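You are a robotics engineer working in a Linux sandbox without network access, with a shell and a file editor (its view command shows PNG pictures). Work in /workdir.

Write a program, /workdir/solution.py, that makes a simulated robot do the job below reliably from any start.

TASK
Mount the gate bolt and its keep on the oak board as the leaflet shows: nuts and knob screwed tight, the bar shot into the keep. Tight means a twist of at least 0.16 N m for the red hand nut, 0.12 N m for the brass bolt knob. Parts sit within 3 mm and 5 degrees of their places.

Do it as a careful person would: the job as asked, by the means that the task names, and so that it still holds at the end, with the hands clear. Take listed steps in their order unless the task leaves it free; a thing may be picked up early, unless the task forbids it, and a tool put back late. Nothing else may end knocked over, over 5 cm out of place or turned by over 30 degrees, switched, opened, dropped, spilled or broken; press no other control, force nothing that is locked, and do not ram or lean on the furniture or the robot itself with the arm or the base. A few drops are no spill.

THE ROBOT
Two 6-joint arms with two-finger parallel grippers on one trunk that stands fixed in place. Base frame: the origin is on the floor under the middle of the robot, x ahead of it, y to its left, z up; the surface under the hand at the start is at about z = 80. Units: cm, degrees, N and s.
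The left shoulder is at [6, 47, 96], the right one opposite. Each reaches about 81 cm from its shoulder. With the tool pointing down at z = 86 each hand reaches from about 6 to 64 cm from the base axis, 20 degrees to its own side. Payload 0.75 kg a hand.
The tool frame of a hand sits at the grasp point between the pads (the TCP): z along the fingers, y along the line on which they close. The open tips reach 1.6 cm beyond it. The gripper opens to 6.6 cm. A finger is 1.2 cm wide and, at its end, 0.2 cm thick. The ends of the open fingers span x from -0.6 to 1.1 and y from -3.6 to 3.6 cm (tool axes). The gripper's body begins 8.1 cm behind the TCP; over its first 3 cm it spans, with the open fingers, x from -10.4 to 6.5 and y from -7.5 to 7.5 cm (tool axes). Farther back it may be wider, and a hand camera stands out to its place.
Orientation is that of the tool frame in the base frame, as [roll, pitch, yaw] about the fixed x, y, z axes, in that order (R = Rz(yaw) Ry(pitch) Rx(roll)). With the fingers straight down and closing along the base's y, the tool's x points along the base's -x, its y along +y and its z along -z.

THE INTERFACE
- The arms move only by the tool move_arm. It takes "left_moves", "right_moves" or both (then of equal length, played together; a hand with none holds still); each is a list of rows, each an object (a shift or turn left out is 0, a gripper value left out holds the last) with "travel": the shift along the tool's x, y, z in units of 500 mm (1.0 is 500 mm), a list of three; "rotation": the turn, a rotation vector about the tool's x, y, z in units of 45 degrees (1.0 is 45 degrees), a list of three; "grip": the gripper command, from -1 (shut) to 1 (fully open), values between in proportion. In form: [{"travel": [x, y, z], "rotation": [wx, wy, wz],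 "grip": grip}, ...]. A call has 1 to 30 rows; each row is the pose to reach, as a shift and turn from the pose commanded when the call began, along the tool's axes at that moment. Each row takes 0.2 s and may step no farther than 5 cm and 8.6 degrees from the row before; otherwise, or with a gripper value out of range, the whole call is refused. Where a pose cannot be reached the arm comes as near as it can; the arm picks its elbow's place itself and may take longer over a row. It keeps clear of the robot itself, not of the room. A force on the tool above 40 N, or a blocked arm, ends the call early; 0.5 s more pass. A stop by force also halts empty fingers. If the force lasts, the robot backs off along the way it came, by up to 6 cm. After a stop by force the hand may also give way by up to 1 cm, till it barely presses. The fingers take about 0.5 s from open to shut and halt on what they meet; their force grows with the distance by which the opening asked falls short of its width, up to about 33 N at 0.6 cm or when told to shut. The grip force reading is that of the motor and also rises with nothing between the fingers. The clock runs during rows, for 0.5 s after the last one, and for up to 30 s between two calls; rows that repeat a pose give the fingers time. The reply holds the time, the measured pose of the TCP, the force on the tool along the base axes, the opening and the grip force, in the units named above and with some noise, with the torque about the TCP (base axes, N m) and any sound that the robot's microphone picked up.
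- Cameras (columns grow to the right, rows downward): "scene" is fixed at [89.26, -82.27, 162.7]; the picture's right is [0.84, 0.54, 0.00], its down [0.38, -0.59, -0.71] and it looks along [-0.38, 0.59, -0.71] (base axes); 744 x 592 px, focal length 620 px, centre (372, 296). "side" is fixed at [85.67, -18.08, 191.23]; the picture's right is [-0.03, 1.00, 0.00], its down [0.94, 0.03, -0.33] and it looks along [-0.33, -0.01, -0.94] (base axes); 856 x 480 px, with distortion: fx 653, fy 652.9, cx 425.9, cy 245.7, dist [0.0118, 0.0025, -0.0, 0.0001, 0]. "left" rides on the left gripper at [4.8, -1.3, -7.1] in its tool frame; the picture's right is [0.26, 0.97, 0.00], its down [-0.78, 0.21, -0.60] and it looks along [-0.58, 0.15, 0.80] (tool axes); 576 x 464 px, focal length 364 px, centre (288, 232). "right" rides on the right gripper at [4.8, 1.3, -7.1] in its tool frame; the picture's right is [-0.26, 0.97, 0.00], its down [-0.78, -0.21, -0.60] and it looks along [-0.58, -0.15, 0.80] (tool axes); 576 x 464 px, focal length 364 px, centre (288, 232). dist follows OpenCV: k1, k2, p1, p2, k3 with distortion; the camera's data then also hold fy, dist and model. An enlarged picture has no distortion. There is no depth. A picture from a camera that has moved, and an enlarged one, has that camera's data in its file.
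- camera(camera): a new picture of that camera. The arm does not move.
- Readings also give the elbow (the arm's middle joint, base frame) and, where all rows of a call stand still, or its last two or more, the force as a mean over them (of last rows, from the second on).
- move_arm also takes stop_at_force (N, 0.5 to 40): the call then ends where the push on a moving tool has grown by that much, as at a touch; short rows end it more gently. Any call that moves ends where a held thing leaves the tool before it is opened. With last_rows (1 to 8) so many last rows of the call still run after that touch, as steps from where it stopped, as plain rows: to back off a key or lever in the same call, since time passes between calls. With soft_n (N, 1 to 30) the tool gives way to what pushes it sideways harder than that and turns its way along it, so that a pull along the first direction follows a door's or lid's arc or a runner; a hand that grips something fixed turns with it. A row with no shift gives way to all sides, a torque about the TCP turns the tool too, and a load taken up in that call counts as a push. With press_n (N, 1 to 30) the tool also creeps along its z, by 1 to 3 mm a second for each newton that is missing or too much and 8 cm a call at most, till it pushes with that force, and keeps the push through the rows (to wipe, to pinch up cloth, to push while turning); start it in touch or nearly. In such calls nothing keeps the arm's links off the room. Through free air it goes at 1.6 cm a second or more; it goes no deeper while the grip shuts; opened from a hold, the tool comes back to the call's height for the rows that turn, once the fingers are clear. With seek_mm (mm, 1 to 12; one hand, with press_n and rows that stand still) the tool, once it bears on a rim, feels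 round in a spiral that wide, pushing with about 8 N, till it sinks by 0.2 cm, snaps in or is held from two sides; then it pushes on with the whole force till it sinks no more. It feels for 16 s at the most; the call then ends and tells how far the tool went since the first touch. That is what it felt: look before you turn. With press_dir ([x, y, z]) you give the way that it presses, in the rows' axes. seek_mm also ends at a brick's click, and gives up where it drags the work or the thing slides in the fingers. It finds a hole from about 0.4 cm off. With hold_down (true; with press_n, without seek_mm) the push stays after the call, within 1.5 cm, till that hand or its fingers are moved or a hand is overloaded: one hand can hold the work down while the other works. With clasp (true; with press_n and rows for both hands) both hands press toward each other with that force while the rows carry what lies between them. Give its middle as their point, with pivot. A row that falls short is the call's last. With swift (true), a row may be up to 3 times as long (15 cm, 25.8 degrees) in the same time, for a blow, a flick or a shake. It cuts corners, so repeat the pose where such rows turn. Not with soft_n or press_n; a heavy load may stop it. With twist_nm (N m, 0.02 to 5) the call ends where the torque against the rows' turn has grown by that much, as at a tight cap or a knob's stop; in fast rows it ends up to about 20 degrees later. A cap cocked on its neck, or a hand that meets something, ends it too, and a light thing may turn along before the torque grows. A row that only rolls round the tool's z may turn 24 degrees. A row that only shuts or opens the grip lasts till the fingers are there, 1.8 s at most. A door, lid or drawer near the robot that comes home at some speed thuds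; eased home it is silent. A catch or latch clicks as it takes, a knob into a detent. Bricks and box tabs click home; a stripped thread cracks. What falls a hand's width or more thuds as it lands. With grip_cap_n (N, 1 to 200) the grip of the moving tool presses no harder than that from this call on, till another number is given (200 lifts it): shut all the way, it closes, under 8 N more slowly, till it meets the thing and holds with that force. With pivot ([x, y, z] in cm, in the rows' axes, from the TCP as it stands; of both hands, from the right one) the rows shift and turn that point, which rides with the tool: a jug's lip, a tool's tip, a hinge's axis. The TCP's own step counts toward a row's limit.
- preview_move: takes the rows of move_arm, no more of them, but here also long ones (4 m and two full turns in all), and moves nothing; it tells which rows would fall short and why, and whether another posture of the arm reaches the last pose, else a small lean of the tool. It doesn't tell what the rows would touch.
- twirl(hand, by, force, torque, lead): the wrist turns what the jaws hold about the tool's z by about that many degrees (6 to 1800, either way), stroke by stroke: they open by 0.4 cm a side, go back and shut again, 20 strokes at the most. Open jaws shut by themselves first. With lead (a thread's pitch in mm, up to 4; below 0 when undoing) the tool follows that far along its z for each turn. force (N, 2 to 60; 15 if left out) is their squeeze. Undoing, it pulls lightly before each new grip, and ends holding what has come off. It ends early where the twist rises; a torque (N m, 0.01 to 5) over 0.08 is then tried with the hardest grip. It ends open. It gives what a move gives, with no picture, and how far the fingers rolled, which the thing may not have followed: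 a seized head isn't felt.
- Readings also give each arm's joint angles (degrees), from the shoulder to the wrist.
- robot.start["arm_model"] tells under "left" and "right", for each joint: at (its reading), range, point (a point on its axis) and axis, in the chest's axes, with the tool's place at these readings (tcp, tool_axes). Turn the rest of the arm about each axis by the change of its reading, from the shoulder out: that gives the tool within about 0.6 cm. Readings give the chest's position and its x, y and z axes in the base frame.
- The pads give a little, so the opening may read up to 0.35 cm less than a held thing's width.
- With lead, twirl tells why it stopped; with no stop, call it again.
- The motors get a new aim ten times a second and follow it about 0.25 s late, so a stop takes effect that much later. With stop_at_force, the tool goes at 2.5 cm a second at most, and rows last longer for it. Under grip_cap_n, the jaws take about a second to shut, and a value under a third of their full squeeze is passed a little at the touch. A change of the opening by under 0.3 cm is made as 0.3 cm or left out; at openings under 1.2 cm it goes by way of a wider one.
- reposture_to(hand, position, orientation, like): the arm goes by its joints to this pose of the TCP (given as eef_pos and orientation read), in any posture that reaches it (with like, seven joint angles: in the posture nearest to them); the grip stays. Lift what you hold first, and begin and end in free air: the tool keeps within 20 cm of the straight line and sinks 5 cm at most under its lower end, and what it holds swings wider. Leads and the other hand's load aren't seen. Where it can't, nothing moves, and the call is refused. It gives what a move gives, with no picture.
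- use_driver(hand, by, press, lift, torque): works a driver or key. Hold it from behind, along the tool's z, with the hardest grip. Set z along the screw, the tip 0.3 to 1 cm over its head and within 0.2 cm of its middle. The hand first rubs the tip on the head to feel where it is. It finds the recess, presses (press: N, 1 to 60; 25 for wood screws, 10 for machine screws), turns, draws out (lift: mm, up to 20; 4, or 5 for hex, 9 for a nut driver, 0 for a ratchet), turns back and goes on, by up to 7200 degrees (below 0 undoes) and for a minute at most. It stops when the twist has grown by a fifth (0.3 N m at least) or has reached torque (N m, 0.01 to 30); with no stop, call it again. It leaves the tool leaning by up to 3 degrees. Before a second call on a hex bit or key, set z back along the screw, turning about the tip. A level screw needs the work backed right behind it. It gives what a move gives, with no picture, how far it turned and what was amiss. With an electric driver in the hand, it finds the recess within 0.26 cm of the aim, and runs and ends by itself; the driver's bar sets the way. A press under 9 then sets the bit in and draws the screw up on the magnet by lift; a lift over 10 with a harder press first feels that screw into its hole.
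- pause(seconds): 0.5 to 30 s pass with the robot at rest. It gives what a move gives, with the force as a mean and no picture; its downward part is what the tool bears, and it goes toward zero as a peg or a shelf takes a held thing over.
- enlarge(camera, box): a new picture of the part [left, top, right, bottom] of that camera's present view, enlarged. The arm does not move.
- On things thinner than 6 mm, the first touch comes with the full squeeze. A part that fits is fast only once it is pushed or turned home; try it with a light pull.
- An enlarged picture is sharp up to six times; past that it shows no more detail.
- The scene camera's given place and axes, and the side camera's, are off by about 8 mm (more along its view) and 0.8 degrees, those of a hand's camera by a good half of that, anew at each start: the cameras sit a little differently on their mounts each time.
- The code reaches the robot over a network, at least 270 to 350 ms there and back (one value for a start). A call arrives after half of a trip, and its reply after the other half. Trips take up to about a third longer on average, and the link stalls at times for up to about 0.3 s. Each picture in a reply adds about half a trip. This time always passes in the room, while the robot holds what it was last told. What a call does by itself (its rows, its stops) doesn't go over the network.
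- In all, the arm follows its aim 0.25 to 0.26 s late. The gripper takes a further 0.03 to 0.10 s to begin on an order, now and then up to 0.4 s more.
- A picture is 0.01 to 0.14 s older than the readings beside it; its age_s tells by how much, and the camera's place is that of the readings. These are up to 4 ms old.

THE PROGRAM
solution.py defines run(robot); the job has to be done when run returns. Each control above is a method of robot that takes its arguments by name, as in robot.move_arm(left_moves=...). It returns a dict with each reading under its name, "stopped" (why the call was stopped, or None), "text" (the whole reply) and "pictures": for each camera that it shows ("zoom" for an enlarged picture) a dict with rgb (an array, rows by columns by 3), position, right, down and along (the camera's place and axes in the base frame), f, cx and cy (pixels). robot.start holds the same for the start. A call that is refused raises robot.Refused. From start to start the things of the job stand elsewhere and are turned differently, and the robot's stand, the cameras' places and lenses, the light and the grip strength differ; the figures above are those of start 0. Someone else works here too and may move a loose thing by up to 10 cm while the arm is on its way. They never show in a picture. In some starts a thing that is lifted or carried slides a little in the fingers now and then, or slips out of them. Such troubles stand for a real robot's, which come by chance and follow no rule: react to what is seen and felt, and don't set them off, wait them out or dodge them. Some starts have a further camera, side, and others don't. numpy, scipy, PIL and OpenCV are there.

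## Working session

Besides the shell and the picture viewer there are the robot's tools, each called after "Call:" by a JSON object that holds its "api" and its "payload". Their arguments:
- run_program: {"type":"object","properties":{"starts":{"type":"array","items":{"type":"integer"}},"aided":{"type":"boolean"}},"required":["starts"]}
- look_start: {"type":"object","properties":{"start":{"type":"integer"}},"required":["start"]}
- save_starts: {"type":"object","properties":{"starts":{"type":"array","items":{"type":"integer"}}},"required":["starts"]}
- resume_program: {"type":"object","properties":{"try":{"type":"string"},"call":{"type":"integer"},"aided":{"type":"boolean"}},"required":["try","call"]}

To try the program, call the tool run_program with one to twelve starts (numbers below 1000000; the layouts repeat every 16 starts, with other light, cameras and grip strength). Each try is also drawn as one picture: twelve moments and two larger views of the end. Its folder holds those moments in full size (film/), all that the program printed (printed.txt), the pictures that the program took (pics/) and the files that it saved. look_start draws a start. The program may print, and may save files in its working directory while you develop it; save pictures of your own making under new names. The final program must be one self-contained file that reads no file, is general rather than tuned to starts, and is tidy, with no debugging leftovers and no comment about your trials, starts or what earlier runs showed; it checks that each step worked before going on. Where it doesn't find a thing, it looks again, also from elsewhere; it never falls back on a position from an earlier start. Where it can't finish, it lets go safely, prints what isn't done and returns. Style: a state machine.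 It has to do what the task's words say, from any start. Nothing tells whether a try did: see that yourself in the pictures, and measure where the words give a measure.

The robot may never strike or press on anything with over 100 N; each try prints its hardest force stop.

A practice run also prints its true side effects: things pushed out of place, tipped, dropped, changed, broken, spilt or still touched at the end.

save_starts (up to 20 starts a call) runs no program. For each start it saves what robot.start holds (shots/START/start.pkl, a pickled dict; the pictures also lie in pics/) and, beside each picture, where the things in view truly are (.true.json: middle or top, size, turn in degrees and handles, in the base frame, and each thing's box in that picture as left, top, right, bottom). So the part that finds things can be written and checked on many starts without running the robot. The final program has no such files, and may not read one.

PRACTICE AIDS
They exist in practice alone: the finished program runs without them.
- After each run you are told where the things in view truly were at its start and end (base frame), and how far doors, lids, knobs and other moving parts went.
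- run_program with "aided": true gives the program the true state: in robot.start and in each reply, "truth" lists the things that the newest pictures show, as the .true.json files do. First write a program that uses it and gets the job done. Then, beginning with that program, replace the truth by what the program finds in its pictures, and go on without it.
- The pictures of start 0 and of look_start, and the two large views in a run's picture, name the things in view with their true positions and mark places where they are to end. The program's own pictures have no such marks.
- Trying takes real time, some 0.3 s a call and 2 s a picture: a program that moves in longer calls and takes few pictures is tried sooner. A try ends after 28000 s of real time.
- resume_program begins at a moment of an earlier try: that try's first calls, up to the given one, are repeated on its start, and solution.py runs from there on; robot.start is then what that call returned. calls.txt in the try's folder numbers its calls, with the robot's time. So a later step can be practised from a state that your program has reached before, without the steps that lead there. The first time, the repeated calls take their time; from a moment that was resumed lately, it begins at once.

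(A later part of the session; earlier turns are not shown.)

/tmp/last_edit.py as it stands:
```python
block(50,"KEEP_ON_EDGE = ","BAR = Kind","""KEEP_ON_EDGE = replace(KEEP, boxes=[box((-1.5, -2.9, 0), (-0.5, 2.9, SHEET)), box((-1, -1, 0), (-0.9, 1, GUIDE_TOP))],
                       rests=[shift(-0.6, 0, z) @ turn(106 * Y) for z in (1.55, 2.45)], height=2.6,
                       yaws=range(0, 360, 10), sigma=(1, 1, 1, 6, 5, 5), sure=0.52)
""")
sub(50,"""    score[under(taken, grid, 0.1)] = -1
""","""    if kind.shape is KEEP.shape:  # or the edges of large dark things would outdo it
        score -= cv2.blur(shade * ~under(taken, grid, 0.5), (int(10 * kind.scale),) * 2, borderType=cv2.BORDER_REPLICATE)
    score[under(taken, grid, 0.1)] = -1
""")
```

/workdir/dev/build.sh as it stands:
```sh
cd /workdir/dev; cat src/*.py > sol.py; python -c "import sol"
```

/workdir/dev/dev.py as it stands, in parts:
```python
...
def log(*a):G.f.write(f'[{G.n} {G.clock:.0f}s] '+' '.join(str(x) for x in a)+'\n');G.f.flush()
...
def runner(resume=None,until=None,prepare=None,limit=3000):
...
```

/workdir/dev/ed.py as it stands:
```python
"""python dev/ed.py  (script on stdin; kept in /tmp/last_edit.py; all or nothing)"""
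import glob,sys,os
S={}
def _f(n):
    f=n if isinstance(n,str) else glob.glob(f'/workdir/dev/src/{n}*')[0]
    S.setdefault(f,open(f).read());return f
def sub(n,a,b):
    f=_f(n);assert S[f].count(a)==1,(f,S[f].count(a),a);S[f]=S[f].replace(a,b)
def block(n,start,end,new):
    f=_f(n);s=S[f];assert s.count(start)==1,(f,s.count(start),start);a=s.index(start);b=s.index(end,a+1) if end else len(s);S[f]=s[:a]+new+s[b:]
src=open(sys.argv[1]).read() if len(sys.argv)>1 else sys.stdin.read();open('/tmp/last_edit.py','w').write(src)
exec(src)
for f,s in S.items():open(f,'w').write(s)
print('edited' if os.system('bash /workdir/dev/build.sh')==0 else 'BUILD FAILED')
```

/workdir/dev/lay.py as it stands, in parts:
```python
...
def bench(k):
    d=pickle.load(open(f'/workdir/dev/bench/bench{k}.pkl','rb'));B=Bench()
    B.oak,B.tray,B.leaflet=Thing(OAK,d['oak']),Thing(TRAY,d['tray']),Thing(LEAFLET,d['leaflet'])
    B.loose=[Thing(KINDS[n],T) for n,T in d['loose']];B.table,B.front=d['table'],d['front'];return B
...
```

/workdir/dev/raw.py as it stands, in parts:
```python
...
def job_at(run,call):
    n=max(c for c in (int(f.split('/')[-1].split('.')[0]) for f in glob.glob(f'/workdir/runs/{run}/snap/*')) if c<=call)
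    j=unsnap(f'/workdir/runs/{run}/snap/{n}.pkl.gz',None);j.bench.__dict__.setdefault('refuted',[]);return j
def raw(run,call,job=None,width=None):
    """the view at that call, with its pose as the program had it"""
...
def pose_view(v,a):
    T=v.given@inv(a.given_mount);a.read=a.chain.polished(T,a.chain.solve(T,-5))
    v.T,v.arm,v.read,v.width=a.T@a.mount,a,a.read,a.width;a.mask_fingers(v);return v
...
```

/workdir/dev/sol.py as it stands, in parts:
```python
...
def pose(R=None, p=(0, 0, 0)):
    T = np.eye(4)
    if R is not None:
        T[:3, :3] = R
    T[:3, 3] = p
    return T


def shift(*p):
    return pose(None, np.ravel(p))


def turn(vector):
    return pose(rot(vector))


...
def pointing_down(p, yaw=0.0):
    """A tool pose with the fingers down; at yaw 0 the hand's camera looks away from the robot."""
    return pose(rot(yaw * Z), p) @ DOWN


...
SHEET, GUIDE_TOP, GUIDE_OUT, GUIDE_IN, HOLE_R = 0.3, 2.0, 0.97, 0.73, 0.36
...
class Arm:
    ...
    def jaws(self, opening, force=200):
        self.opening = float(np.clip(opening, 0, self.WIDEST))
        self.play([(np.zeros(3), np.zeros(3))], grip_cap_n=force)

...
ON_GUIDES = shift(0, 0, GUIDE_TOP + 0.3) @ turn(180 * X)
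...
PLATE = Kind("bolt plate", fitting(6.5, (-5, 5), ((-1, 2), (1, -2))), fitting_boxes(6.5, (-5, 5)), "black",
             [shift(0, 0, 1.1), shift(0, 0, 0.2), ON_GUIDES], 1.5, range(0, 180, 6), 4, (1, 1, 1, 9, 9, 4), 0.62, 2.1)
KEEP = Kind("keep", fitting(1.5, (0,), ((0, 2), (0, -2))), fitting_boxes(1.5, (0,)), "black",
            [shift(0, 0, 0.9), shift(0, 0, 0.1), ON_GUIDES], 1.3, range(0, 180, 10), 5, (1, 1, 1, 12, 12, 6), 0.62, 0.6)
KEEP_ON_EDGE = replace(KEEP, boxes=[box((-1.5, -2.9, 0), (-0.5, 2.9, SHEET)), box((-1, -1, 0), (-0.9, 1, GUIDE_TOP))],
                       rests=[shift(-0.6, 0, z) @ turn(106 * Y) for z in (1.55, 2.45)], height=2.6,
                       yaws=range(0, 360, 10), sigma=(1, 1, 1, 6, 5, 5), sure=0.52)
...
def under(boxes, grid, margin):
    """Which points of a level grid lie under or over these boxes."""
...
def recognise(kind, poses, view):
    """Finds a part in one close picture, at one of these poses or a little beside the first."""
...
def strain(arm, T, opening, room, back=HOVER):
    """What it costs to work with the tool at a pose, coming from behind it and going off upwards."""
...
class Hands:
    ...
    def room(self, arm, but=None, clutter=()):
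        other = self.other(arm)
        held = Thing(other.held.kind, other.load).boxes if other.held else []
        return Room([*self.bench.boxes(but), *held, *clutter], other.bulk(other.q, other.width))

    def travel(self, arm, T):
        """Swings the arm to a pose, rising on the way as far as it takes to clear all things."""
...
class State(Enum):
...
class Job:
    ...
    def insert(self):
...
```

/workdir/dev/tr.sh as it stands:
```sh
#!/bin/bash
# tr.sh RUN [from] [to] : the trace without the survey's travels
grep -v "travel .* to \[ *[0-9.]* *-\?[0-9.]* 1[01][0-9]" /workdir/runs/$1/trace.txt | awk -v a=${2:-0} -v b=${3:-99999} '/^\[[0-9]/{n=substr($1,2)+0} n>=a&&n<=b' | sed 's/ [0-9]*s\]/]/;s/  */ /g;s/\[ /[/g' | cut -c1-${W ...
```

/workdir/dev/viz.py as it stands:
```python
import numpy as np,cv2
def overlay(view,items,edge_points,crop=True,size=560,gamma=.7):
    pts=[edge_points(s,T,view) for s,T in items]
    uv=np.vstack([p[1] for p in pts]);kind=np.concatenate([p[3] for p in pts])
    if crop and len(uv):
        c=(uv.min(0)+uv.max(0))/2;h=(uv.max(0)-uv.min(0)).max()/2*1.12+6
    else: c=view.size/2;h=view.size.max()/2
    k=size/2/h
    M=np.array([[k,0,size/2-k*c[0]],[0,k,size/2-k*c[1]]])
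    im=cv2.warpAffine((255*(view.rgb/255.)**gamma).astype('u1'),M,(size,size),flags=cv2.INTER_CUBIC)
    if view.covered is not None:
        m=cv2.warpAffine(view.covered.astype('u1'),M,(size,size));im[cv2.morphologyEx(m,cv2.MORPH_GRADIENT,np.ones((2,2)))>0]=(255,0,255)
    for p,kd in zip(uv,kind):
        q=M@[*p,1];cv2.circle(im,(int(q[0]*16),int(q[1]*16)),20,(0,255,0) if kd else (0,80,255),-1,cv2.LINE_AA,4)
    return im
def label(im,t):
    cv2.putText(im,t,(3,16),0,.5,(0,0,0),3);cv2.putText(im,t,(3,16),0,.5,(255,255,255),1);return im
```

```bash
cd /workdir; cat > /tmp/t4.py <<'E'
import sys;sys.path.insert(0,'/workdir/dev')
from raw import *
import re
part=int(sys.argv[1])
for f in sorted(glob.glob('/workdir/runs/039*/trace.txt')+glob.glob('/workdir/runs/042*/trace.txt'))[part::2]:
  run=f.split('/')[-2];out=[];done=set()
  for l in open(f):
    m=re.match(r'\[(\d+) \d+s\] identify (keep|bolt plate) share ([\d.]+)',l)
    if m and int(m[1]) not in done:
        c=int(m[1]);done.add(c);job=job_at(run,c-1);a=job.arm
        if not job.choice or job.choice.thing not in job.bench.loose:continue
        v=raw(run,c,job);a.width=6.6 if a.opening>5 else a.opening;pose_view(v,a);T0=job.choice.thing.T;kind=job.step.kind
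        T,s=recognise(kind,[T0],v);T2,s2=recognise(kind,[T@shift(0,0,SHEET)@turn(180*X)],v)
        out.append(f'{m[2][0]} {s:.2f} {s2-s:+.2f}')
  print(run,' | '.join(out),flush=True)
E
python /tmp/t4.py 0 > /tmp/s0.txt 2>&1 & python /tmp/t4.py 1 > /tmp/s1.txt 2>&1; wait; cat /tmp/s0.txt /tmp/s1.txt
```

```text
039_start65 b 0.83 -0.04 | b 0.76 -0.03 | b 0.80 -0.07 | k 0.67 +0.24 | k 0.81 +0.03 | k 0.86 +0.06 | k 0.61 +0.04 | k 0.61 +0.03 | k 0.55 +0.07
039_start67 b 0.93 -0.06 | b 0.82 -0.03 | k 0.90 +0.04
039_start70 b 0.82 +0.04 | k 0.76 -0.02
039_start73 b 0.78 -0.09 | k 0.74 +0.01
039_start77 b 0.78 -0.15 | b 0.80 -0.11 | k 0.81 -0.04
042_start69 b 0.80 -0.15 | b 0.80 -0.02 | k 0.77 +0.00
042_start75 b 0.81 -0.14 | b 0.81 -0.16 | b 0.84 -0.16 | b 0.79 -0.02 | k 0.87 +0.05
042_start79 b 0.82 -0.11 | k 0.79 -0.06
042_start82 b 0.76 -0.07 | k 0.80 -0.04 | k 0.81 -0.01
042_start88 b 0.82 -0.09 | b 0.80 -0.09 | b 0.79 -0.08 | k 0.83 -0.00
039_start66 b 0.75 -0.11 | k 0.78 -0.09 | k 0.72 +0.02 | k 0.55 +0.08 | k 0.58 +0.08 | k 0.56 +0.08
039_start68 b 0.79 -0.08 | b 0.83 -0.04 | k 0.92 +0.04
039_start72 b 0.79 -0.09 | b 0.81 -0.11 | b 0.82 -0.10 | k 0.86 -0.02 | k 0.63 +0.04 | k 0.61 +0.06 | k 0.60 +0.07
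039_start74 b 0.69 -0.17 | k 0.74 -0.12 | k 0.73 +0.03
039_start78 b 0.80 -0.02 | b 0.74 -0.00 | k 0.85 +0.06
042_start71 b 0.82 -0.18 | k 0.88 +0.05
042_start76 b 0.78 -0.18 | k 0.90 +0.03
042_start81 b 0.83 -0.04 | b 0.76 -0.05 | b 0.81 -0.07 | k 0.87 +0.04
042_start84 b 0.78 -0.09 | b 0.80 -0.02 | k 0.87 +0.08
042_start89 b 0.77 -0.08 | k 0.76 -0.05
```

```bash
cd /workdir; python dev/ed.py <<'E'
sub(50,"""ON_GUIDES = shift(0, 0, GUIDE_TOP + 0.3) @ turn(180 * X)
""","""FLIP = shift(0, 0, SHEET) @ turn(180 * X)
""")
sub(50,"shift(0, 0, 0.2), ON_GUIDES]","shift(0, 0, 0.2)]")
sub(50,"shift(0, 0, 0.1), ON_GUIDES]","shift(0, 0, 0.1)]")
sub(50,"""        searches += [(KEEP_ON_EDGE, *where) for _, *where in searches if kind is KEEP]
""","""        fallen = [KEEP_ON_EDGE] * (kind is KEEP)
        fallen += [replace(kind, rests=[shift(0, 0, GUIDE_TOP) @ FLIP], sure=0.7)] * (kind in (PLATE, KEEP))
        searches += [(looks, *where) for looks in fallen for _, *where in searches]
""")
sub(80,"""        if share < 0.85 * kind.sure:
            self.bench.refuted""","""        if kind in (PLATE, KEEP) and share < 0.66:
            flipped, its_share = recognise(kind, [T @ FLIP], view)
            T, share = (flipped, its_share) if its_share > max(0.7, share + 0.15) else (T, share)
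        if share < 0.85 * kind.sure:
            self.bench.refuted""")
E
python dev/lint.py; grep -n "def prep\|def until" -r dev/*.py | head; cat solution.py
```

```text
edited
long 1054
import sys;sys.path.insert(0,'/workdir/dev')
from dev import *
run=runner(until=lambda job:job.setbacks>=2 or len(job.todo)<5 or (len(job.todo)==5 and job.state is State.SEAT))
```

```bash
cd /workdir; python dev/ed.py <<'E'
sub(50,"""        score -= cv2.blur(shade * ~under(taken, grid, 0.5), (int(10 * kind.scale),) * 2, borderType=cv2.BORDER_REPLICATE)
""","""        score -= cv2.blur(shade * ~under(taken, grid, 0.5), (10 * kind.scale,) * 2, borderType=cv2.BORDER_REPLICATE)
""")
E
python dev/lint.py; cat > solution.py <<'E'
import sys;sys.path.insert(0,'/workdir/dev')
from dev import *
F=set()
def at(job,x,y):return job.bench.home is not None and np.linalg.norm(job.bench.home[:2,3]-[x,y])<1.5
def until(job):
    drop=at(job,35,-25.5) or at(job,45.2,-30.3)
    if drop and len(job.todo)<6:return True
    if drop and job.step.kind is KEEP and job.state is State.SEAT and 'drop' not in F:
        F.add('drop');a=job.arm;h=job.hands
        T=pointing_down((45,-4,84),0) if at(job,35,-25.5) else pointing_down((31,-16,92),0)
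        for tilt in (75,60,45):
            A=T@turn((tilt if at(job,35,-25.5) else tilt)*Y)
            for yaw in (0,180,30,-30):
                B=shift(A[:3,3])@turn(yaw*Z)@pose(A[:3,:3])@shift(0,0,0)
                B=shift(0,0,4*at(job,35,-25.5))@B
                if np.isfinite(strain(a,B,2,h.room(a),0.)):break
            else:continue
            break
        log('DROP',tilt,yaw);h.travel(a,B);a.held=None;a.jaws(6.6);job.state=State.RECOVER
    if at(job,35.4,-9.7) and job.state is State.SHOOT and job.bench.mounted['bar'].T[0,3]>-4.5 and 'loose' not in F:
        F.add('loose');job.jams=2;job.state=State.LOOSEN
run=runner(until=until,limit=4200)
E
```

```text
edited
```

Call:
{"api": "run_program", "payload": {"starts": [108,86,87,76,81,84]}}

```text
start 108: the program ran to its end; ended at 2080 s after 1095 calls; force stops 0; side effects: none; picture: runs/046_start108/film.png
truly, at the start (base frame, cm): bolt plate middle [54.4, 22.5, 81.5], turned -76.0 degrees; bolt keep middle [34.7, -4.7, 81.0], turned -179.0 degrees; square steel bar middle [53.7, 3.3, 80.6], turned 92.0 degrees; red hand nut middle [40.8, 22.4, 82.3], turned -77.0 degrees; red hand nut middle [31.7, 30.5, 81.4], turned 176.0 degrees; red hand nut middle [39.3, 27.1, 82.3], turned 121.0 degrees; brass bolt knob middle [31.5, 17.7, 81.2], turned -169.0 degrees; oak sample board middle [45.0, -10.0, 82.4], turned -90.0 degrees; gate bolt parts board middle [42.0, 20.5, 80.9], turned -90.0 degrees; twenty-two millimetre spanner middle [58.8, 1.1, 80.4], turned -88.0 degrees; twenty-four millimetre spanner middle [59.6, -26.5, 80.5], turned 91.0 degrees; small padlock shackle middle [74.6, -8.2, 85.2], slid to 0.8 (shut 0.0, open 0.8); small padlock middle [74.6, -8.2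, 81.6], turned 145.0 degrees; gate bolt leaflet middle [42.1, -44.0, 93.3], turned -94.0 degrees
truly, at the end (base frame, cm): bolt plate middle [44.2, -7.2, 84.6], turned 93.0 degrees; bolt keep middle [44.5, -15.9, 84.6], turned 92.0 degrees; square steel bar middle [44.3, -9.1, 84.5], turned 93.0 degrees; red hand nut middle [46.1, -6.0, 85.3], turned -116.0 degrees; red hand nut middle [42.5, -15.9, 85.3], turned 98.0 degrees; red hand nut middle [42.2, -8.2, 85.3], turned 89.0 degrees; brass bolt knob middle [44.3, -9.1, 86.9], turned 164.0 degrees; gate bolt leaflet middle [42.1, -44.0, 93.3], turned -94.0 degrees; gate bolt parts board middle [42.0, 20.5, 80.9], turned -90.0 degrees
truly, parts that move: small padlock shackle slides from 0 (shut) to 8 (open) mm: 8 at the start, 8 to 8 on the way, 8 at the end; big padlock shackle slides from 0 (shut) to 11 (open) mm: 10.5 at the start, 10.5 to 10.5 on the way, 10.5 at the end; blue padlock shackle slides from 0 (shut) to 9 (open) mm: 9.5 at the start, 9.5 to 9.5 on the way, 9.5 at the end
end 2080s todo 0 cpu 225 rss 301

start 86: the program ran to its end; ended at 2094 s after 975 calls; force stops 0; side effects: none; picture: runs/046_start86/film.png
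truly, at the start (base frame, cm): bolt plate middle [46.0, 28.7, 82.4], turned 21.0 degrees; bolt keep middle [34.0, 2.9, 81.9], turned -33.0 degrees; square steel bar middle [35.8, 20.8, 82.3], turned -87.0 degrees; red hand nut middle [40.5, 9.9, 82.3], turned 57.0 degrees; red hand nut middle [59.2, 15.1, 81.4], turned 137.0 degrees; red hand nut middle [53.4, -1.0, 81.4], turned 12.0 degrees; brass bolt knob middle [55.1, 8.6, 81.2], turned 84.0 degrees; gate bolt parts board middle [41.1, 14.1, 80.9], turned -87.0 degrees; oak sample board middle [45.0, -15.0, 82.4], turned -90.0 degrees; blue padlock shackle middle [67.5, 22.5, 80.6], slid to 0.95 (shut 0.0, open 0.9); blue padlock middle [71.3, 24.2, 80.9], turned -65.0 degrees; blue padlock key middle [73.2, 25.1, 80.9], turned -65.0 degrees; twenty-two millimetre spanner middle [58.8, -3.9, 80.4], turned -88.0 degrees
truly, at the end (base frame, cm): bolt plate middle [44.2, -13.4, 84.6], turned 90.0 degrees; bolt keep middle [44.2, -22.1, 84.6], turned 90.0 degrees; square steel bar middle [44.2, -15.4, 84.5], turned 90.0 degrees; red hand nut middle [46.2, -12.4, 85.3], turned -92.0 degrees; red hand nut middle [42.2, -14.4, 85.3], turned -154.0 degrees; red hand nut middle [42.2, -22.1, 85.3], turned 3.0 degrees; brass bolt knob middle [44.2, -15.4, 86.9], turned -83.0 degrees
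truly, parts that move: blue padlock shackle slides from 0 (shut) to 9 (open) mm: 9.5 at the start, 9.5 to 9.5 on the way, 9.5 at the end; small padlock shackle slides from 0 (shut) to 8 (open) mm: 8 at the start, 8 to 8 on the way, 8 at the end; vice jaw slides from 0 (shut) to 80 (open) mm: -0 at the start, -0 to -0 on the way, -0 at the end; vice screw bar turns from 0 (shut) to 200 (open) degrees: -0 at the start, -0 to -0 on the way, -0 at the end; green padlock shackle slides from 0 (shut) to 8 (open) mm: 8 at the start, 8 to 8 on the way, 8 at the end; big padlock shackle slides from 0 (shut) to 11 (open) mm: 10.5 at the start, 10.5 to 10.5 on the way, 10.5 at the end
[730] knob, pick: the left hand closed to 1.8 cm, not on 1.1 cm
[779] knob, pick: the knob is not where it was
end 2093s todo 0 cpu 232 rss 321

start 87: the program ran to its end; ended at 2071 s after 955 calls; force stops 0; side effects: none; picture: runs/046_start87/film.png
truly, at the start (base frame, cm): bolt plate middle [35.0, 29.5, 82.7], turned -90.0 degrees; bolt keep middle [23.6, 8.0, 81.9], turned 7.0 degrees; square steel bar middle [25.2, 35.8, 81.5], turned -109.0 degrees; red hand nut middle [34.6, 17.3, 82.3], turned -102.0 degrees; red hand nut middle [47.6, 30.1, 81.4], turned -139.0 degrees; red hand nut middle [43.7, 23.4, 81.4], turned -146.0 degrees; brass bolt knob middle [22.8, -1.8, 81.2], turned -64.0 degrees; oak sample board middle [35.0, -10.0, 82.4], turned -90.0 degrees; gate bolt parts board middle [32.0, 20.5, 80.9], turned -90.0 degrees; twenty-two millimetre spanner middle [48.8, 1.1, 80.4], turned -88.0 degrees; twenty-four millimetre spanner middle [49.6, -26.5, 80.5], turned 91.0 degrees; blue padlock shackle middle [57.5, 27.5, 80.6], slid to 0.95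 (shut 0.0, open 0.9); small padlock shackle middle [64.6, -8.2, 85.2], slid to 0.8 (shut 0.0, open 0.8); small padlock middle [64.6, -8.2, 81.6], turned 145.0 degrees; blue padlock middle [61.3, 29.2, 80.9], turned -65.0 degrees; blue padlock key middle [63.2, 30.1, 80.9], turned -65.0 degrees
truly, at the end (base frame, cm): bolt plate middle [34.9, -9.5, 84.6], turned -89.0 degrees; bolt keep middle [34.9, -18.2, 84.6], turned -89.0 degrees; square steel bar middle [34.9, -11.6, 84.5], turned -89.0 degrees; red hand nut middle [36.9, -8.5, 85.3], turned -36.0 degrees; red hand nut middle [32.9, -18.2, 85.3], turned -11.0 degrees; red hand nut middle [32.9, -10.5, 85.3], turned -97.0 degrees; brass bolt knob middle [34.9, -11.6, 86.9], turned 166.0 degrees; gate bolt leaflet middle [33.4, -49.6, 93.3], turned -95.0 degrees; gate bolt parts board middle [32.0, 20.1, 80.9], turned -90.0 degrees
truly, parts that move: blue padlock shackle slides from 0 (shut) to 9 (open) mm: 9.5 at the start, 9.5 to 9.5 on the way, 9.5 at the end; small padlock shackle slides from 0 (shut) to 8 (open) mm: 8 at the start, 8 to 8 on the way, 8 at the end; big padlock shackle slides from 0 (shut) to 11 (open) mm: 10.5 at the start, 10.5 to 10.5 on the way, 10.5 at the end; vice jaw slides from 0 (shut) to 80 (open) mm: -0 at the start, -0 to -0 on the way, -0 at the end; vice screw bar turns from 0 (shut) to 200 (open) degrees: -0 at the start, -0 to -0 on the way, -0 at the end
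[709] nut 3, loosen: the nut is not felt on its thread
end 2070s todo 0 cpu 210 rss 313

start 76: the program ran to its end; ended at 459 s after 245 calls; force stops 0; side effects: gb plate is still touched; picture: runs/046_start76/film.png
truly, at the start (base frame, cm): bolt plate middle [54.4, 22.5, 81.5], turned -76.0 degrees; bolt keep middle [34.7, -4.7, 81.0], turned -179.0 degrees; square steel bar middle [53.7, 3.3, 80.6], turned 92.0 degrees; red hand nut middle [40.8, 22.4, 82.3], turned -77.0 degrees; red hand nut middle [31.7, 30.5, 81.4], turned 176.0 degrees; red hand nut middle [39.3, 27.1, 82.3], turned 121.0 degrees; brass bolt knob middle [31.5, 17.7, 81.2], turned -169.0 degrees; oak sample board middle [45.0, -10.0, 82.4], turned -90.0 degrees; gate bolt parts board middle [42.0, 20.5, 80.9], turned -90.0 degrees; twenty-two millimetre spanner middle [58.8, 1.1, 80.4], turned -88.0 degrees; blue padlock shackle middle [67.5, 27.5, 80.6], slid to 0.95 (shut 0.0, open 0.9); blue padlock middle [71.3, 29.2, 80.9], turned -65.0 degrees; vice jaw middle [67.0, 67.0, 87.0], slid to -0.0 (shut 0.0, open 8.0); blue padlock key middle [73.2, 30.1, 80.9], turned -65.0 degrees
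truly, at the end (base frame, cm): bolt plate middle [45.3, -7.7, 101.2], turned -93.0 degrees; bolt keep middle [34.7, -4.7, 81.0], turned -179.0 degrees; square steel bar middle [53.7, 3.3, 80.6], turned 92.0 degrees; red hand nut middle [40.8, 22.4, 82.3], turned -77.0 degrees; red hand nut middle [31.7, 30.5, 81.4], turned 176.0 degrees; red hand nut middle [39.3, 27.1, 82.3], turned 121.0 degrees; brass bolt knob middle [31.5, 17.7, 81.2], turned -169.0 degrees; oak sample board middle [45.0, -10.0, 82.4], turned -90.0 degrees; twenty-two millimetre spanner middle [58.8, 1.1, 80.4], turned -88.0 degrees; twenty-four millimetre spanner middle [59.6, -26.5, 80.5], turned 91.0 degrees; small padlock shackle middle [74.6, -8.2, 85.2], slid to 0.8 (shut 0.0, open 0.8); gate bolt leaflet middle [42.1, -44.0, 93.3], turned -94.0 degrees; small padlock middle [74.6, -8.2, 81.6], turned 145.0 degrees; gate bolt parts board middle [42.0, 20.5, 80.9], turned -90.0 degrees; big padlock shackle middle [76.3, -33.4, 86.2], slid to 1.05 (shut 0.0, open 1.1); large lock nut middle [62.0, -45.5, 81.3], turned -90.0 degrees
truly, parts that move: blue padlock shackle slides from 0 (shut) to 9 (open) mm: 9.5 at the start, 9.5 to 9.5 on the way, 9.5 at the end; vice jaw slides from 0 (shut) to 80 (open) mm: -0 at the start, -0 to -0 on the way, -0 at the end; small padlock shackle slides from 0 (shut) to 8 (open) mm: 8 at the start, 8 to 8 on the way, 8 at the end; big padlock shackle slides from 0 (shut) to 11 (open) mm: 10.5 at the start, 10.5 to 10.5 on the way, 10.5 at the end; green padlock shackle slides from 0 (shut) to 8 (open) mm: 8 at the start, 8 to 8 on the way, 8 at the end
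[50] bolt plate, pick: the bolt plate is not where it was
[224] bolt plate, seat: the bolt plate does not go on
[227] bolt plate, recover: the right arm cannot reach that far
[230] bolt plate, recover: the right arm cannot reach that far
[233] bolt plate, recover: the right arm cannot reach that far
[236] bolt plate, recover: the right arm cannot reach that far
[239] bolt plate, recover: the right arm cannot reach that far
[242] bolt plate, recover: the right arm cannot reach that far
[245] could not clear the hands: the right arm cannot reach that far
[245] not done: bolt plate, keep, nut 1, nut 2, nut 3, bar, knob
end 458s todo 7 cpu 76 rss 318

start 81: the program ran to its end; ended at 393 s after 193 calls; force stops 0; side effects: none; picture: runs/046_start81/film.png
truly, at the start (base frame, cm): bolt plate middle [36.4, 18.7, 82.7], turned -153.0 degrees; bolt keep middle [41.5, -8.7, 81.5], turned 2.0 degrees; square steel bar middle [27.0, 12.5, 82.3], turned -90.0 degrees; red hand nut middle [32.4, 4.6, 82.3], turned 17.0 degrees; red hand nut middle [20.4, -3.4, 81.4], turned 113.0 degrees; red hand nut middle [29.7, -4.8, 82.3], turned -20.0 degrees; brass bolt knob middle [27.0, -15.6, 81.2], turned -15.0 degrees; gate bolt parts board middle [32.0, 5.5, 80.9], turned -90.0 degrees; oak sample board middle [35.0, -25.0, 82.4], turned -90.0 degrees; twenty-two millimetre spanner middle [48.8, -13.9, 80.4], turned -88.0 degrees; blue padlock shackle middle [57.5, 12.5, 80.6], slid to 0.95 (shut 0.0, open 0.9); blue padlock middle [61.3, 14.2, 80.9], turned -65.0 degrees
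truly, at the end (base frame, cm): bolt plate middle [35.0, -23.0, 84.6], turned 90.0 degrees; bolt keep middle [35.0, -31.7, 84.6], turned 90.0 degrees; square steel bar middle [27.0, 12.5, 82.3], turned -90.0 degrees; red hand nut middle [32.4, 4.6, 82.3], turned 17.0 degrees; red hand nut middle [20.4, -3.4, 81.4], turned 113.0 degrees; red hand nut middle [29.7, -4.8, 82.3], turned -20.0 degrees; brass bolt knob middle [27.0, -15.6, 81.2], turned -15.0 degrees; oak sample board middle [35.0, -25.0, 82.4], turned -90.0 degrees; twenty-four millimetre spanner middle [49.6, -41.5, 80.5], turned 91.0 degrees; twenty-two millimetre spanner middle [48.8, -13.9, 80.4], turned -88.0 degrees; small padlock shackle middle [64.6, -23.2, 85.2], slid to 0.8 (shut 0.0, open 0.8); small padlock middle [64.6, -23.2, 81.6], turned 145.0 degrees; gate bolt leaflet middle [32.4, -63.2, 93.3], turned -93.0 degrees; large lock nut middle [52.0, -60.5, 81.3], turned -90.0 degrees; big padlock shackle middle [66.2, -48.4, 86.2], slid to 1.05 (shut 0.0, open 1.1); big padlock middle [66.3, -48.5, 81.9], turned -82.0 degrees
truly, parts that move: blue padlock shackle slides from 0 (shut) to 9 (open) mm: 9.5 at the start, 9.5 to 9.5 on the way, 9.5 at the end; small padlock shackle slides from 0 (shut) to 8 (open) mm: 8 at the start, 8 to 8 on the way, 8 at the end; big padlock shackle slides from 0 (shut) to 11 (open) mm: 10.5 at the start, 10.5 to 10.5 on the way, 10.5 at the end; vice jaw slides from 0 (shut) to 80 (open) mm: -0 at the start, -0 to -0 on the way, -0 at the end; vice screw bar turns from 0 (shut) to 200 (open) degrees: -0 at the start, -0 to -0 on the way, -0 at the end
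end 391s todo 5 cpu 71 rss 310

start 84: the program ran to its end; ended at 399 s after 197 calls; force stops 0; side effects: none; picture: runs/046_start84/film.png
truly, at the start (base frame, cm): bolt plate middle [54.4, 12.5, 81.5], turned -111.0 degrees; bolt keep middle [54.6, -18.8, 81.0], turned -85.0 degrees; square steel bar middle [30.4, 9.0, 80.6], turned 94.0 degrees; red hand nut middle [45.2, -1.3, 82.3], turned -47.0 degrees; red hand nut middle [31.2, -7.7, 81.4], turned 12.0 degrees; red hand nut middle [53.8, -0.7, 81.4], turned 85.0 degrees; brass bolt knob middle [32.3, -13.4, 81.2], turned 23.0 degrees; gate bolt parts board middle [42.0, 0.5, 80.9], turned -90.0 degrees; oak sample board middle [45.0, -30.0, 82.4], turned -90.0 degrees; twenty-two millimetre spanner middle [58.8, -18.9, 80.4], turned -88.0 degrees; blue padlock shackle middle [67.5, 7.5, 80.6], slid to 0.95 (shut 0.0, open 0.9); twenty-four millimetre spanner middle [59.6, -46.5, 80.5], turned 91.0 degrees; blue padlock middle [71.3, 9.2, 80.9], turned -65.0 degrees; blue padlock key middle [73.2, 10.1, 80.9], turned -65.0 degrees
truly, at the end (base frame, cm): bolt plate middle [45.0, -28.1, 84.6], turned -90.0 degrees; bolt keep middle [45.0, -36.7, 84.6], turned -90.0 degrees; square steel bar middle [30.4, 9.0, 80.6], turned 94.0 degrees; red hand nut middle [45.2, -1.3, 82.3], turned -47.0 degrees; red hand nut middle [31.2, -7.7, 81.4], turned 12.0 degrees; red hand nut middle [53.8, -0.7, 81.4], turned 85.0 degrees; brass bolt knob middle [32.1, -12.8, 81.0], turned -20.0 degrees; oak sample board middle [45.0, -30.0, 82.4], turned -90.0 degrees; twenty-four millimetre spanner middle [59.6, -46.5, 80.5], turned 91.0 degrees; twenty-two millimetre spanner middle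 [58.8, -18.9, 80.4], turned -88.0 degrees; small padlock shackle middle [74.6, -28.2, 85.2], slid to 0.8 (shut 0.0, open 0.8); small padlock middle [74.6, -28.2, 81.6], turned 145.0 degrees; gate bolt leaflet middle [44.4, -67.8, 93.3], turned -87.0 degrees; large lock nut middle [62.0, -65.5, 81.3], turned -90.0 degrees; big padlock shackle middle [76.2, -53.4, 86.2], slid to 1.05 (shut 0.0, open 1.1); big padlock middle [76.3, -53.5, 81.9], turned -82.0 degrees
truly, parts that move: blue padlock shackle slides from 0 (shut) to 9 (open) mm: 9.5 at the start, 9.5 to 9.5 on the way, 9.5 at the end; small padlock shackle slides from 0 (shut) to 8 (open) mm: 8 at the start, 8 to 8 on the way, 8 at the end; vice jaw slides from 0 (shut) to 80 (open) mm: -0 at the start, -0 to -0 on the way, -0 at the end; vice screw bar turns from 0 (shut) to 200 (open) degrees: -0 at the start, -0 to -0 on the way, -0 at the end; green padlock shackle slides from 0 (shut) to 8 (open) mm: 8 at the start, 8 to 8 on the way, 8 at the end; big padlock shackle slides from 0 (shut) to 11 (open) mm: 10.5 at the start, 10.5 to 10.5 on the way, 10.5 at the end
end 398s todo 5 cpu 72 rss 311
```

```bash
cd /workdir; cat dev/st.sh dev/t.sh; awk -F'[][ ]' '$2>=150' runs/046_start76/trace.txt | cut -c1-230 | head -90
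```

```text
#!/bin/bash
grep "=====\|PRINT" /workdir/runs/$1/trace.txt | grep -v "= SCREW\|= PLAN\|: done" | sed 's/===== //g; s/ cpu [0-9]*//g;s/PRINT/!!/;s/; the commanded.*//' | tr '\n' ';'; echo
#!/bin/bash
/workdir/dev/tr.sh $1 $2 $3 | grep -v "${4:-NOTHING}" | cut -c1-220 | sed -E 's/ z\[-?0\. -?0\. 1\. ?\]//g; s/share //g'
[150 321s] sight_held share 0.74 d[ 0.02 -0.    0.01] [-0.05 -0.15 -0.  ] w1.97 nominal [-4.67  0.05  2.72]
[152 321s] sight_marks 0.43 [ 0.14 -0.04] 0.43 | 0.00 [ 0. -0.] 0.00
[155 328s] settle 0.039 miss [ 0.01  0.04 -0.04  0.13  0.1   0.11]
[158 332s] sight_held share 0.74 d[-0.    0.    0.07] [ 0.08 -0.68  0.03] w1.97 nominal [-4.68  0.05  2.65]
[158 332s] lower 0.33 part-goal [-0.01  0.12  0.87  0.79  0.06  0.  ] entry 1.2
[160 334s] sight_held share 0.72 d[0.02 0.02 0.17] [ 0.02 -1.81  0.21] w1.97 nominal [-4.71  0.07  2.48]
[160 334s] is_down False [ 0.06  0.19  0.92  2.49 -0.36  0.53]
[162 339s] travel right to [ 51.14 -10.97  92.23] lean 5 miss [ 0.1  -0.05  0.03] q [ 38.  49.  40.   3.  88. -50.]
[164 339s] sight_oak share 0.68 d[-0.11  0.01  0.01] [ 0.    0.   -0.31] [ 44.15 -10.18  85.16] z[0. 0. 1.] yaw-91.9
[164 339s] sight_marks 0.67 [0. 0.] -0.00 | 0.67 [ 0. -0.] -0.09
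[166 344s] sight_held share 0.72 d[ 0.01 -0.01  0.01] [ 0.06 -0.13 -0.04] w1.97 nominal [-4.72  0.06  2.47]
[168 344s] sight_marks 0.44 [ 0.14 -0.02] 0.26 | 0.00 [-0. -0.] 0.00
[171 350s] settle 0.037 miss [-0.02 -0.03 -0.11  0.17  0.31 -0.03]
[174 354s] sight_held share 0.72 d[ 0.   -0.    0.07] [-0.06 -0.7  -0.02] w1.97 nominal [-4.73  0.06  2.4 ]
[174 354s] lower 0.34 part-goal [-0.01  0.06  0.86  0.87 -0.12 -0.05] entry 1.2
[176 357s] sight_held share 0.71 d[0.02 0.02 0.2 ] [ 0.05 -2.05  0.18] w1.97 nominal [-4.76  0.07  2.21]
[176 357s] is_down False [ 0.14  0.18  0.91  2.75 -0.49  0.34]
[178 363s] travel right to [ 51.14 -10.96  92.22] lean 2 miss [-0.05  0.01 -0.08] q [ 38.  52.  33.   1.  93. -49.]
[180 363s] sight_oak share 0.68 d[-0.18  0.04 -0.  ] [-0.71 -0.06  0.29] [ 44.18 -10.15  85.17] z[0. 0. 1.] yaw-91.8
[180 363s] sight_marks 0.68 [0. 0.] -0.01 | 0.68 [ 0. -0.] -0.19
[182 367s] sight_held share 0.73 d[ 0.01 -0.01 -0.01] [-0.03  0.05 -0.06] w1.97 nominal [-4.77  0.06  2.22]
[184 367s] sight_marks 0.45 [ 0.14 -0.02] 0.26 | 0.00 [-0. -0.] 0.00
[186 372s] settle 0.050 miss [-0.05 -0.   -0.09 -0.12  0.23  0.11]
[189 376s] sight_held share 0.72 d[-0.   -0.01  0.  ] [ 0.01  0.04 -0.04] w1.97 nominal [-4.77  0.06  2.22]
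[189 376s] lower 0.33 part-goal [-0.04  0.07  0.87  0.05 -0.04 -0.02] entry 1.2
[191 379s] sight_held share 0.72 d[0.01 0.02 0.11] [-0.04 -1.22  0.23] w1.97 nominal [-4.79  0.08  2.1 ]
[191 379s] is_down False [-0.02  0.14  0.92  1.51 -0.42  0.91]
[193 383s] travel right to [ 48.17 -10.78  90.22] lean 1 miss [ 0.12 -0.02 -0.2 ] q [ 41.  44.  51.   0.  83. -47.]
[195 383s] sight_oak share 0.66 d[-0.12  0.13 -0.13] [-0.53  0.07  0.18] [ 44.31 -10.29  85.17] z[ 0. -0.  1.] yaw-93.2
[195 383s] sight_marks 0.62 [-0. -0.] -0.04 | 0.66 [0. 0.] 0.00
[197 387s] sight_held share 0.72 d[ 0.   -0.01  0.01] [-0.04 -0.12 -0.07] w1.97 nominal [-4.79  0.07  2.1 ]
[199 387s] sight_marks 0.45 [ 0.  -0.2] 1.45 | 0.00 [ 0. -0.] 0.00
[200 391s] settle 0.016 miss [-0.   -0.02 -0.07  0.02  0.13  0.44]
[203 394s] sight_held share 0.72 d[-0.   -0.01  0.01] [ 0.07 -0.04 -0.06] w1.97 nominal [-4.79  0.07  2.08]
[203 394s] lower 0.31 part-goal [-0.1   0.12  0.89  0.22  0.04 -0.03] entry 1.2
[205 397s] sight_held share 0.68 d[0.03 0.02 0.43] [-0.35 -4.53  0.22] w1.97 nominal [-4.82  0.08  1.65]
[205 397s] is_down False [-0.05  0.22  1.    5.13 -0.86  0.97]
[207 402s] travel right to [ 48.19 -10.68  90.15] lean 4 miss [-0.12 -0.   -0.21] q [ 42.  49.  43.  -3.  90. -46.]
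[209 402s] sight_oak share 0.65 d[-0.12  0.11 -0.13] [-0.36 -0.01  0.38] [ 44.29 -10.3   85.17] z[ 0. -0.  1.] yaw-93.5
[209 402s] sight_marks 0.59 [-0. -0.] 0.03 | 0.63 [0. 0.] 0.00
[211 406s] sight_held share 0.71 d[ 0.01 -0.01 -0.  ] [-0.    0.06 -0.06] w1.97 nominal [-4.83  0.07  1.66]
[213 406s] sight_marks 0.36 [-0.08  0.11] 0.86 | 0.00 [ 0. -0.] 0.00
[218 416s] settle 0.045 miss [ 0.04  0.02 -0.09 -0.01  0.15  0.01]
[221 420s] sight_held share 0.71 d[ 0.   -0.01 -0.01] [-0.05  0.11 -0.08] w1.97 nominal [-4.83  0.06  1.67]
[221 420s] lower 0.3 part-goal [ 0.02  0.09  0.9   0.16  0.02 -0.37] entry 1.2
[223 423s] sight_held share 0.63 d[0.02 0.02 0.13] [-0.05 -1.71  0.17] w1.97 nominal [-4.85  0.08  1.54]
[223 423s] is_down False [ 0.07  0.22  0.93  2.1  -0.53  0.63]
[224 426s] PRINT bolt plate, seat: the bolt plate does not go on
[224 426s] ===== RECOVER bolt plate cpu 76
[227 430s] travel right to [38.22  5.45 87.23] lean 0 miss [-5.99 18.39 -3.74] q [ 43.  36.  65.  -3.  81. -43.]
[227 430s] PRINT bolt plate, recover: the right arm cannot reach that far
[227 430s] ===== RECOVER bolt plate cpu 76
[230 435s] travel right to [38.22  5.45 87.23] lean 0 miss [-6.07 18.36 -5.73] q [ 43.  36.  62.  -3.  84. -43.]
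[230 435s] PRINT bolt plate, recover: the right arm cannot reach that far
[230 435s] ===== RECOVER bolt plate cpu 76
[233 440s] travel right to [38.22  5.45 87.23] lean 0 miss [-6.1  18.38 -7.69] q [ 43.  35.  59.  -3.  88. -43.]
[233 440s] PRINT bolt plate, recover: the right arm cannot reach that far
[233 440s] ===== RECOVER bolt plate cpu 76
[236 444s] travel right to [38.22  5.45 87.23] lean 0 miss [-6.08 18.41 -9.73] q [ 43.  35.  56.  -3.  91. -43.]
[236 444s] PRINT bolt plate, recover: the right arm cannot reach that far
[236 444s] ===== RECOVER bolt plate cpu 76
[239 449s] travel right to [38.22  5.45 87.23] lean 0 miss [ -6.04  18.41 -11.9 ] q [ 43.  35.  52.  -3.  95. -43.]
[239 449s] PRINT bolt plate, recover: the right arm cannot reach that far
[239 449s] ===== RECOVER bolt plate cpu 76
[242 454s] travel right to [38.22  5.45 87.23] lean 0 miss [ -6.09  18.4  -13.95] q [ 43.  35.  47.  -3. 100. -43.]
[242 454s] PRINT bolt plate, recover: the right arm cannot reach that far
[242 454s] ===== GIVE_UP bolt plate cpu 76
[245 458s] travel right to [38.22  5.45 87.23] lean 0 miss [ -6.02  18.45 -16.06] q [ 43.  36.  41.  -3. 105. -43.]
[245 458s] PRINT could not clear the hands: the right arm cannot reach that far
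[245 458s] PRINT not done: bolt plate, keep, nut 1, nut 2, nut 3, bar, knob
```

View /workdir/runs/046_start76/film.png

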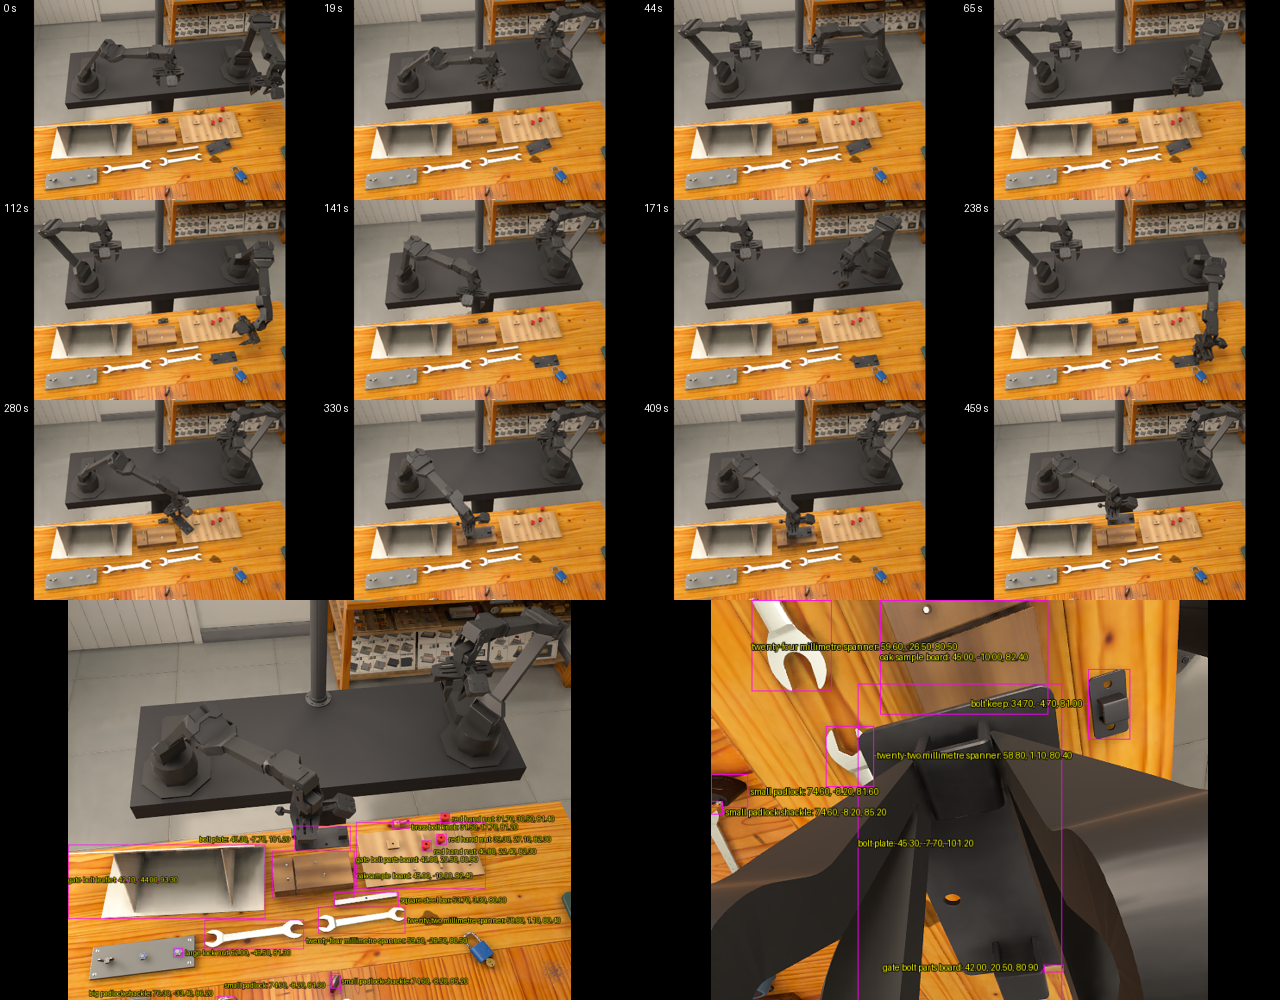

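```bash
cd /workdir; awk -F'[][ ]' '$2<150' runs/046_start76/trace.txt | grep -v "travel\|settle\|      " | cut -c1-230 | head -70; echo; grep "sight_oak\|survey\|measure_j" runs/042_start76/trace.txt | head -8 | cut -c1-220
```

```text
[0 0s] ===== CALIBRATE bolt plate cpu 0
[48 77s] measure_joints [255, 327] [array([ 0.75,  0.54, -0.68, -3.4 ,  0.57, -1.14]), array([-1.36, -0.11,  0.03,  3.96, -0.19, -0.45])]
[48 77s] survey missed [] oak [ 45.33 -10.27  83.54] z[-0. -0.  1.] yaw-90.1 
[48 77s] ===== PLAN bolt plate cpu 29
[48 77s] fetch left mount cost 10.5 thing [54.85 22.6  80.44] z[ 0.1  -0.01  0.99] yaw103.7 spot None
[48 77s] ===== PICK bolt plate cpu 31
[50 112s] identify bolt plate share 0.08 d[-0.54 -0.09  0.62] [5.96 7.   5.05]
[50 112s] identify bolt plate share 0.10 d[ 0.37 -1.82  1.52] [-21.89   5.9   -1.97]
[50 112s] identify bolt plate share 0.07 d[ 0.1   0.18 -0.7 ] [-9.26 -0.17 -2.7 ]
[50 112s] identify bolt plate share 0.11 d[ 0.22  2.52 -0.74] [18.32 -4.17  5.49]
[50 112s] PRINT bolt plate, pick: the bolt plate is not where it was
[50 112s] ===== RECOVER bolt plate cpu 32
[54 119s] ===== SURVEY bolt plate cpu 32
[94 190s] measure_joints [98, 363] [array([ 1.  , -0.88, -0.67, -2.5 ,  2.66,  0.53]), array([-0.46,  0.36, -0.75,  4.16, -0.02, -0.77])]
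[94 190s] survey missed [] oak [ 44.06 -11.37  84.22] z[-0.  0.  1.] yaw-91.4 
[94 190s] ===== PLAN bolt plate cpu 60
[94 190s] fetch left carry cost 11.2 thing [63.29 22.83 79.72] z[ 0.01 -0.02  1.  ] yaw89.7 spot [38.   5.  80.9]
[94 190s] ===== PICK bolt plate cpu 63
[96 226s] identify bolt plate share 0.89 d[0.09 0.86 0.13] [-0.88  0.5  -1.11]
[104 238s] close_in miss [-0.03 -0.05 -0.02  0.06 -0.16 -0.14] w2.14
[104 238s] grasp share 0.86 d[-0.02  0.01 -0.03] [-0.05 -0.66 -0.08] w2.14
[106 241s] sight_held share 0.86 d[-0.07  0.03 -0.14] [1.41 0.18 0.1 ] w1.97 nominal [4.9  0.03 3.43]
[106 241s] ===== RELAY bolt plate cpu 63
[108 246s] sight_held share 0.83 d[ 0.06 -0.02 -0.21] [-0.15 -2.35  0.14] w1.97 nominal [4.8  0.01 3.63]
[112 254s] ===== PLAN bolt plate cpu 64
[112 254s] fetch right mount cost 2.8 thing [38.24  5.02 80.83] z[-0.01  0.    1.  ] yaw29.7 spot None
[112 254s] ===== PICK bolt plate cpu 66
[115 265s] identify bolt plate share 0.78 d[0.27 0.35 1.33] [1.04 1.45 0.09]
[115 265s] ===== PLAN bolt plate cpu 66
[115 265s] fetch right mount cost 3.2 thing [38.29  5.46 82.16] z[ 0.02 -0.    1.  ] yaw29.8 spot None
[115 265s] ===== PICK bolt plate cpu 68
[117 270s] identify bolt plate share 0.82 d[-0.11  0.01 -0.01] [0.07 0.05 0.14]
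[128 288s] close_in miss [ 0.05  0.04  0.14  0.27 -0.09 -0.3 ] w1.97
[128 288s] grasp share 0.62 d[0.04 0.02 0.03] [ 0.55 -0.54  0.17] w1.97
[130 290s] sight_held share 0.80 d[ 0.33 -0.05  0.02] [ 0.18  0.2  -0.44] w1.97 nominal [-4.6  -0.05  2.94]
[130 290s] ===== SEAT bolt plate cpu 69
[133 294s] sight_oak share 0.72 d[-0.15  0.45  0.92] [-0.27 -0.11  9.43] [ 44.24 -10.07  85.14] z[0. 0. 1.] yaw-91.0
[133 294s] sight_marks 0.71 [-0.  0.] 0.02 | 0.70 [0.01 0.  ] -0.25
[135 300s] sight_held share 0.75 d[ 0.    0.01 -0.02] [-0.24 -0.02 -0.03] w1.97 nominal [-4.6  -0.04  2.96]
[137 300s] sight_marks 0.47 [ 0.24 -0.11] -0.33 | 0.00 [ 0. -0.] 0.00
[142 309s] sight_held share 0.73 d[-0.    0.04  0.11] [ 0.48 -1.17  0.43] w1.97 nominal [-4.62  0.    2.85]
[142 309s] lower 0.31 part-goal [-0.03  0.1   0.89  1.39  0.36  0.56] entry 1.2
[144 312s] sight_held share 0.74 d[0.01 0.05 0.13] [ 0.17 -1.39  0.49] w1.97 nominal [-4.65  0.05  2.72]
[144 312s] is_down False [ 0.04  0.18  0.9   2.41 -0.23  0.79]
[148 316s] sight_oak share 0.69 d[-0.18  0.06 -0.01] [-0.81  0.17  0.23] [ 44.17 -10.15  85.15] z[0. 0. 1.] yaw-91.9
[148 316s] sight_marks 0.67 [0. 0.] -0.00 | 0.67 [-0. -0.] -0.16

[48 78s] measure_joints [224, 291] [array([ 0.56,  0.24, -0.08, -3.72, -0.09, -1.45]), array([-1.63, -0.11, -0.04,  3.87, -0.43, -0.7 ])]
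[48 78s] survey missed [] oak [ 45.72 -10.36  83.64] z[-0.01 -0.    1.  ] yaw-90.0 
[66 132s] sight_oak share 0.72 d[-0.03 -0.37  0.2 ] [0.23 0.94 0.16] [ 45.35 -10.33  83.84] z[-0.01 -0.02  1.  ] yaw-89.8
[85 160s] sight_oak share 0.68 d[ 0.36  0.45 -0.2 ] [-0.89  0.23 -0.24] [44.61 -8.2  83.66] z[ 0.   -0.02  1.  ] yaw-90.2
[101 195s] sight_oak share 0.60 d[ 0.56  0.2  -0.11] [ 0.07 -1.3  -0.11] [44.82 -8.74 83.53] z[-0. -0.  1.] yaw-90.3
[117 216s] sight_oak share 0.57 d[ 0.04  0.03 -0.02] [ 0.49 -0.11 -0.12] [44.79 -8.73 83.51] z[-0.  0.  1.] yaw-90.1
[183 349s] measure_joints [94, 391] [array([ 0.79,  0.21,  1.11, -3.97, -0.98, -1.04]), array([-1.21,  0.12, -0.48,  4.4 , -0.07,  0.04])]
[183 349s] survey missed [] oak [44.85 -8.67 83.36] z[-0.   -0.01  1.  ] yaw-89.8 
```

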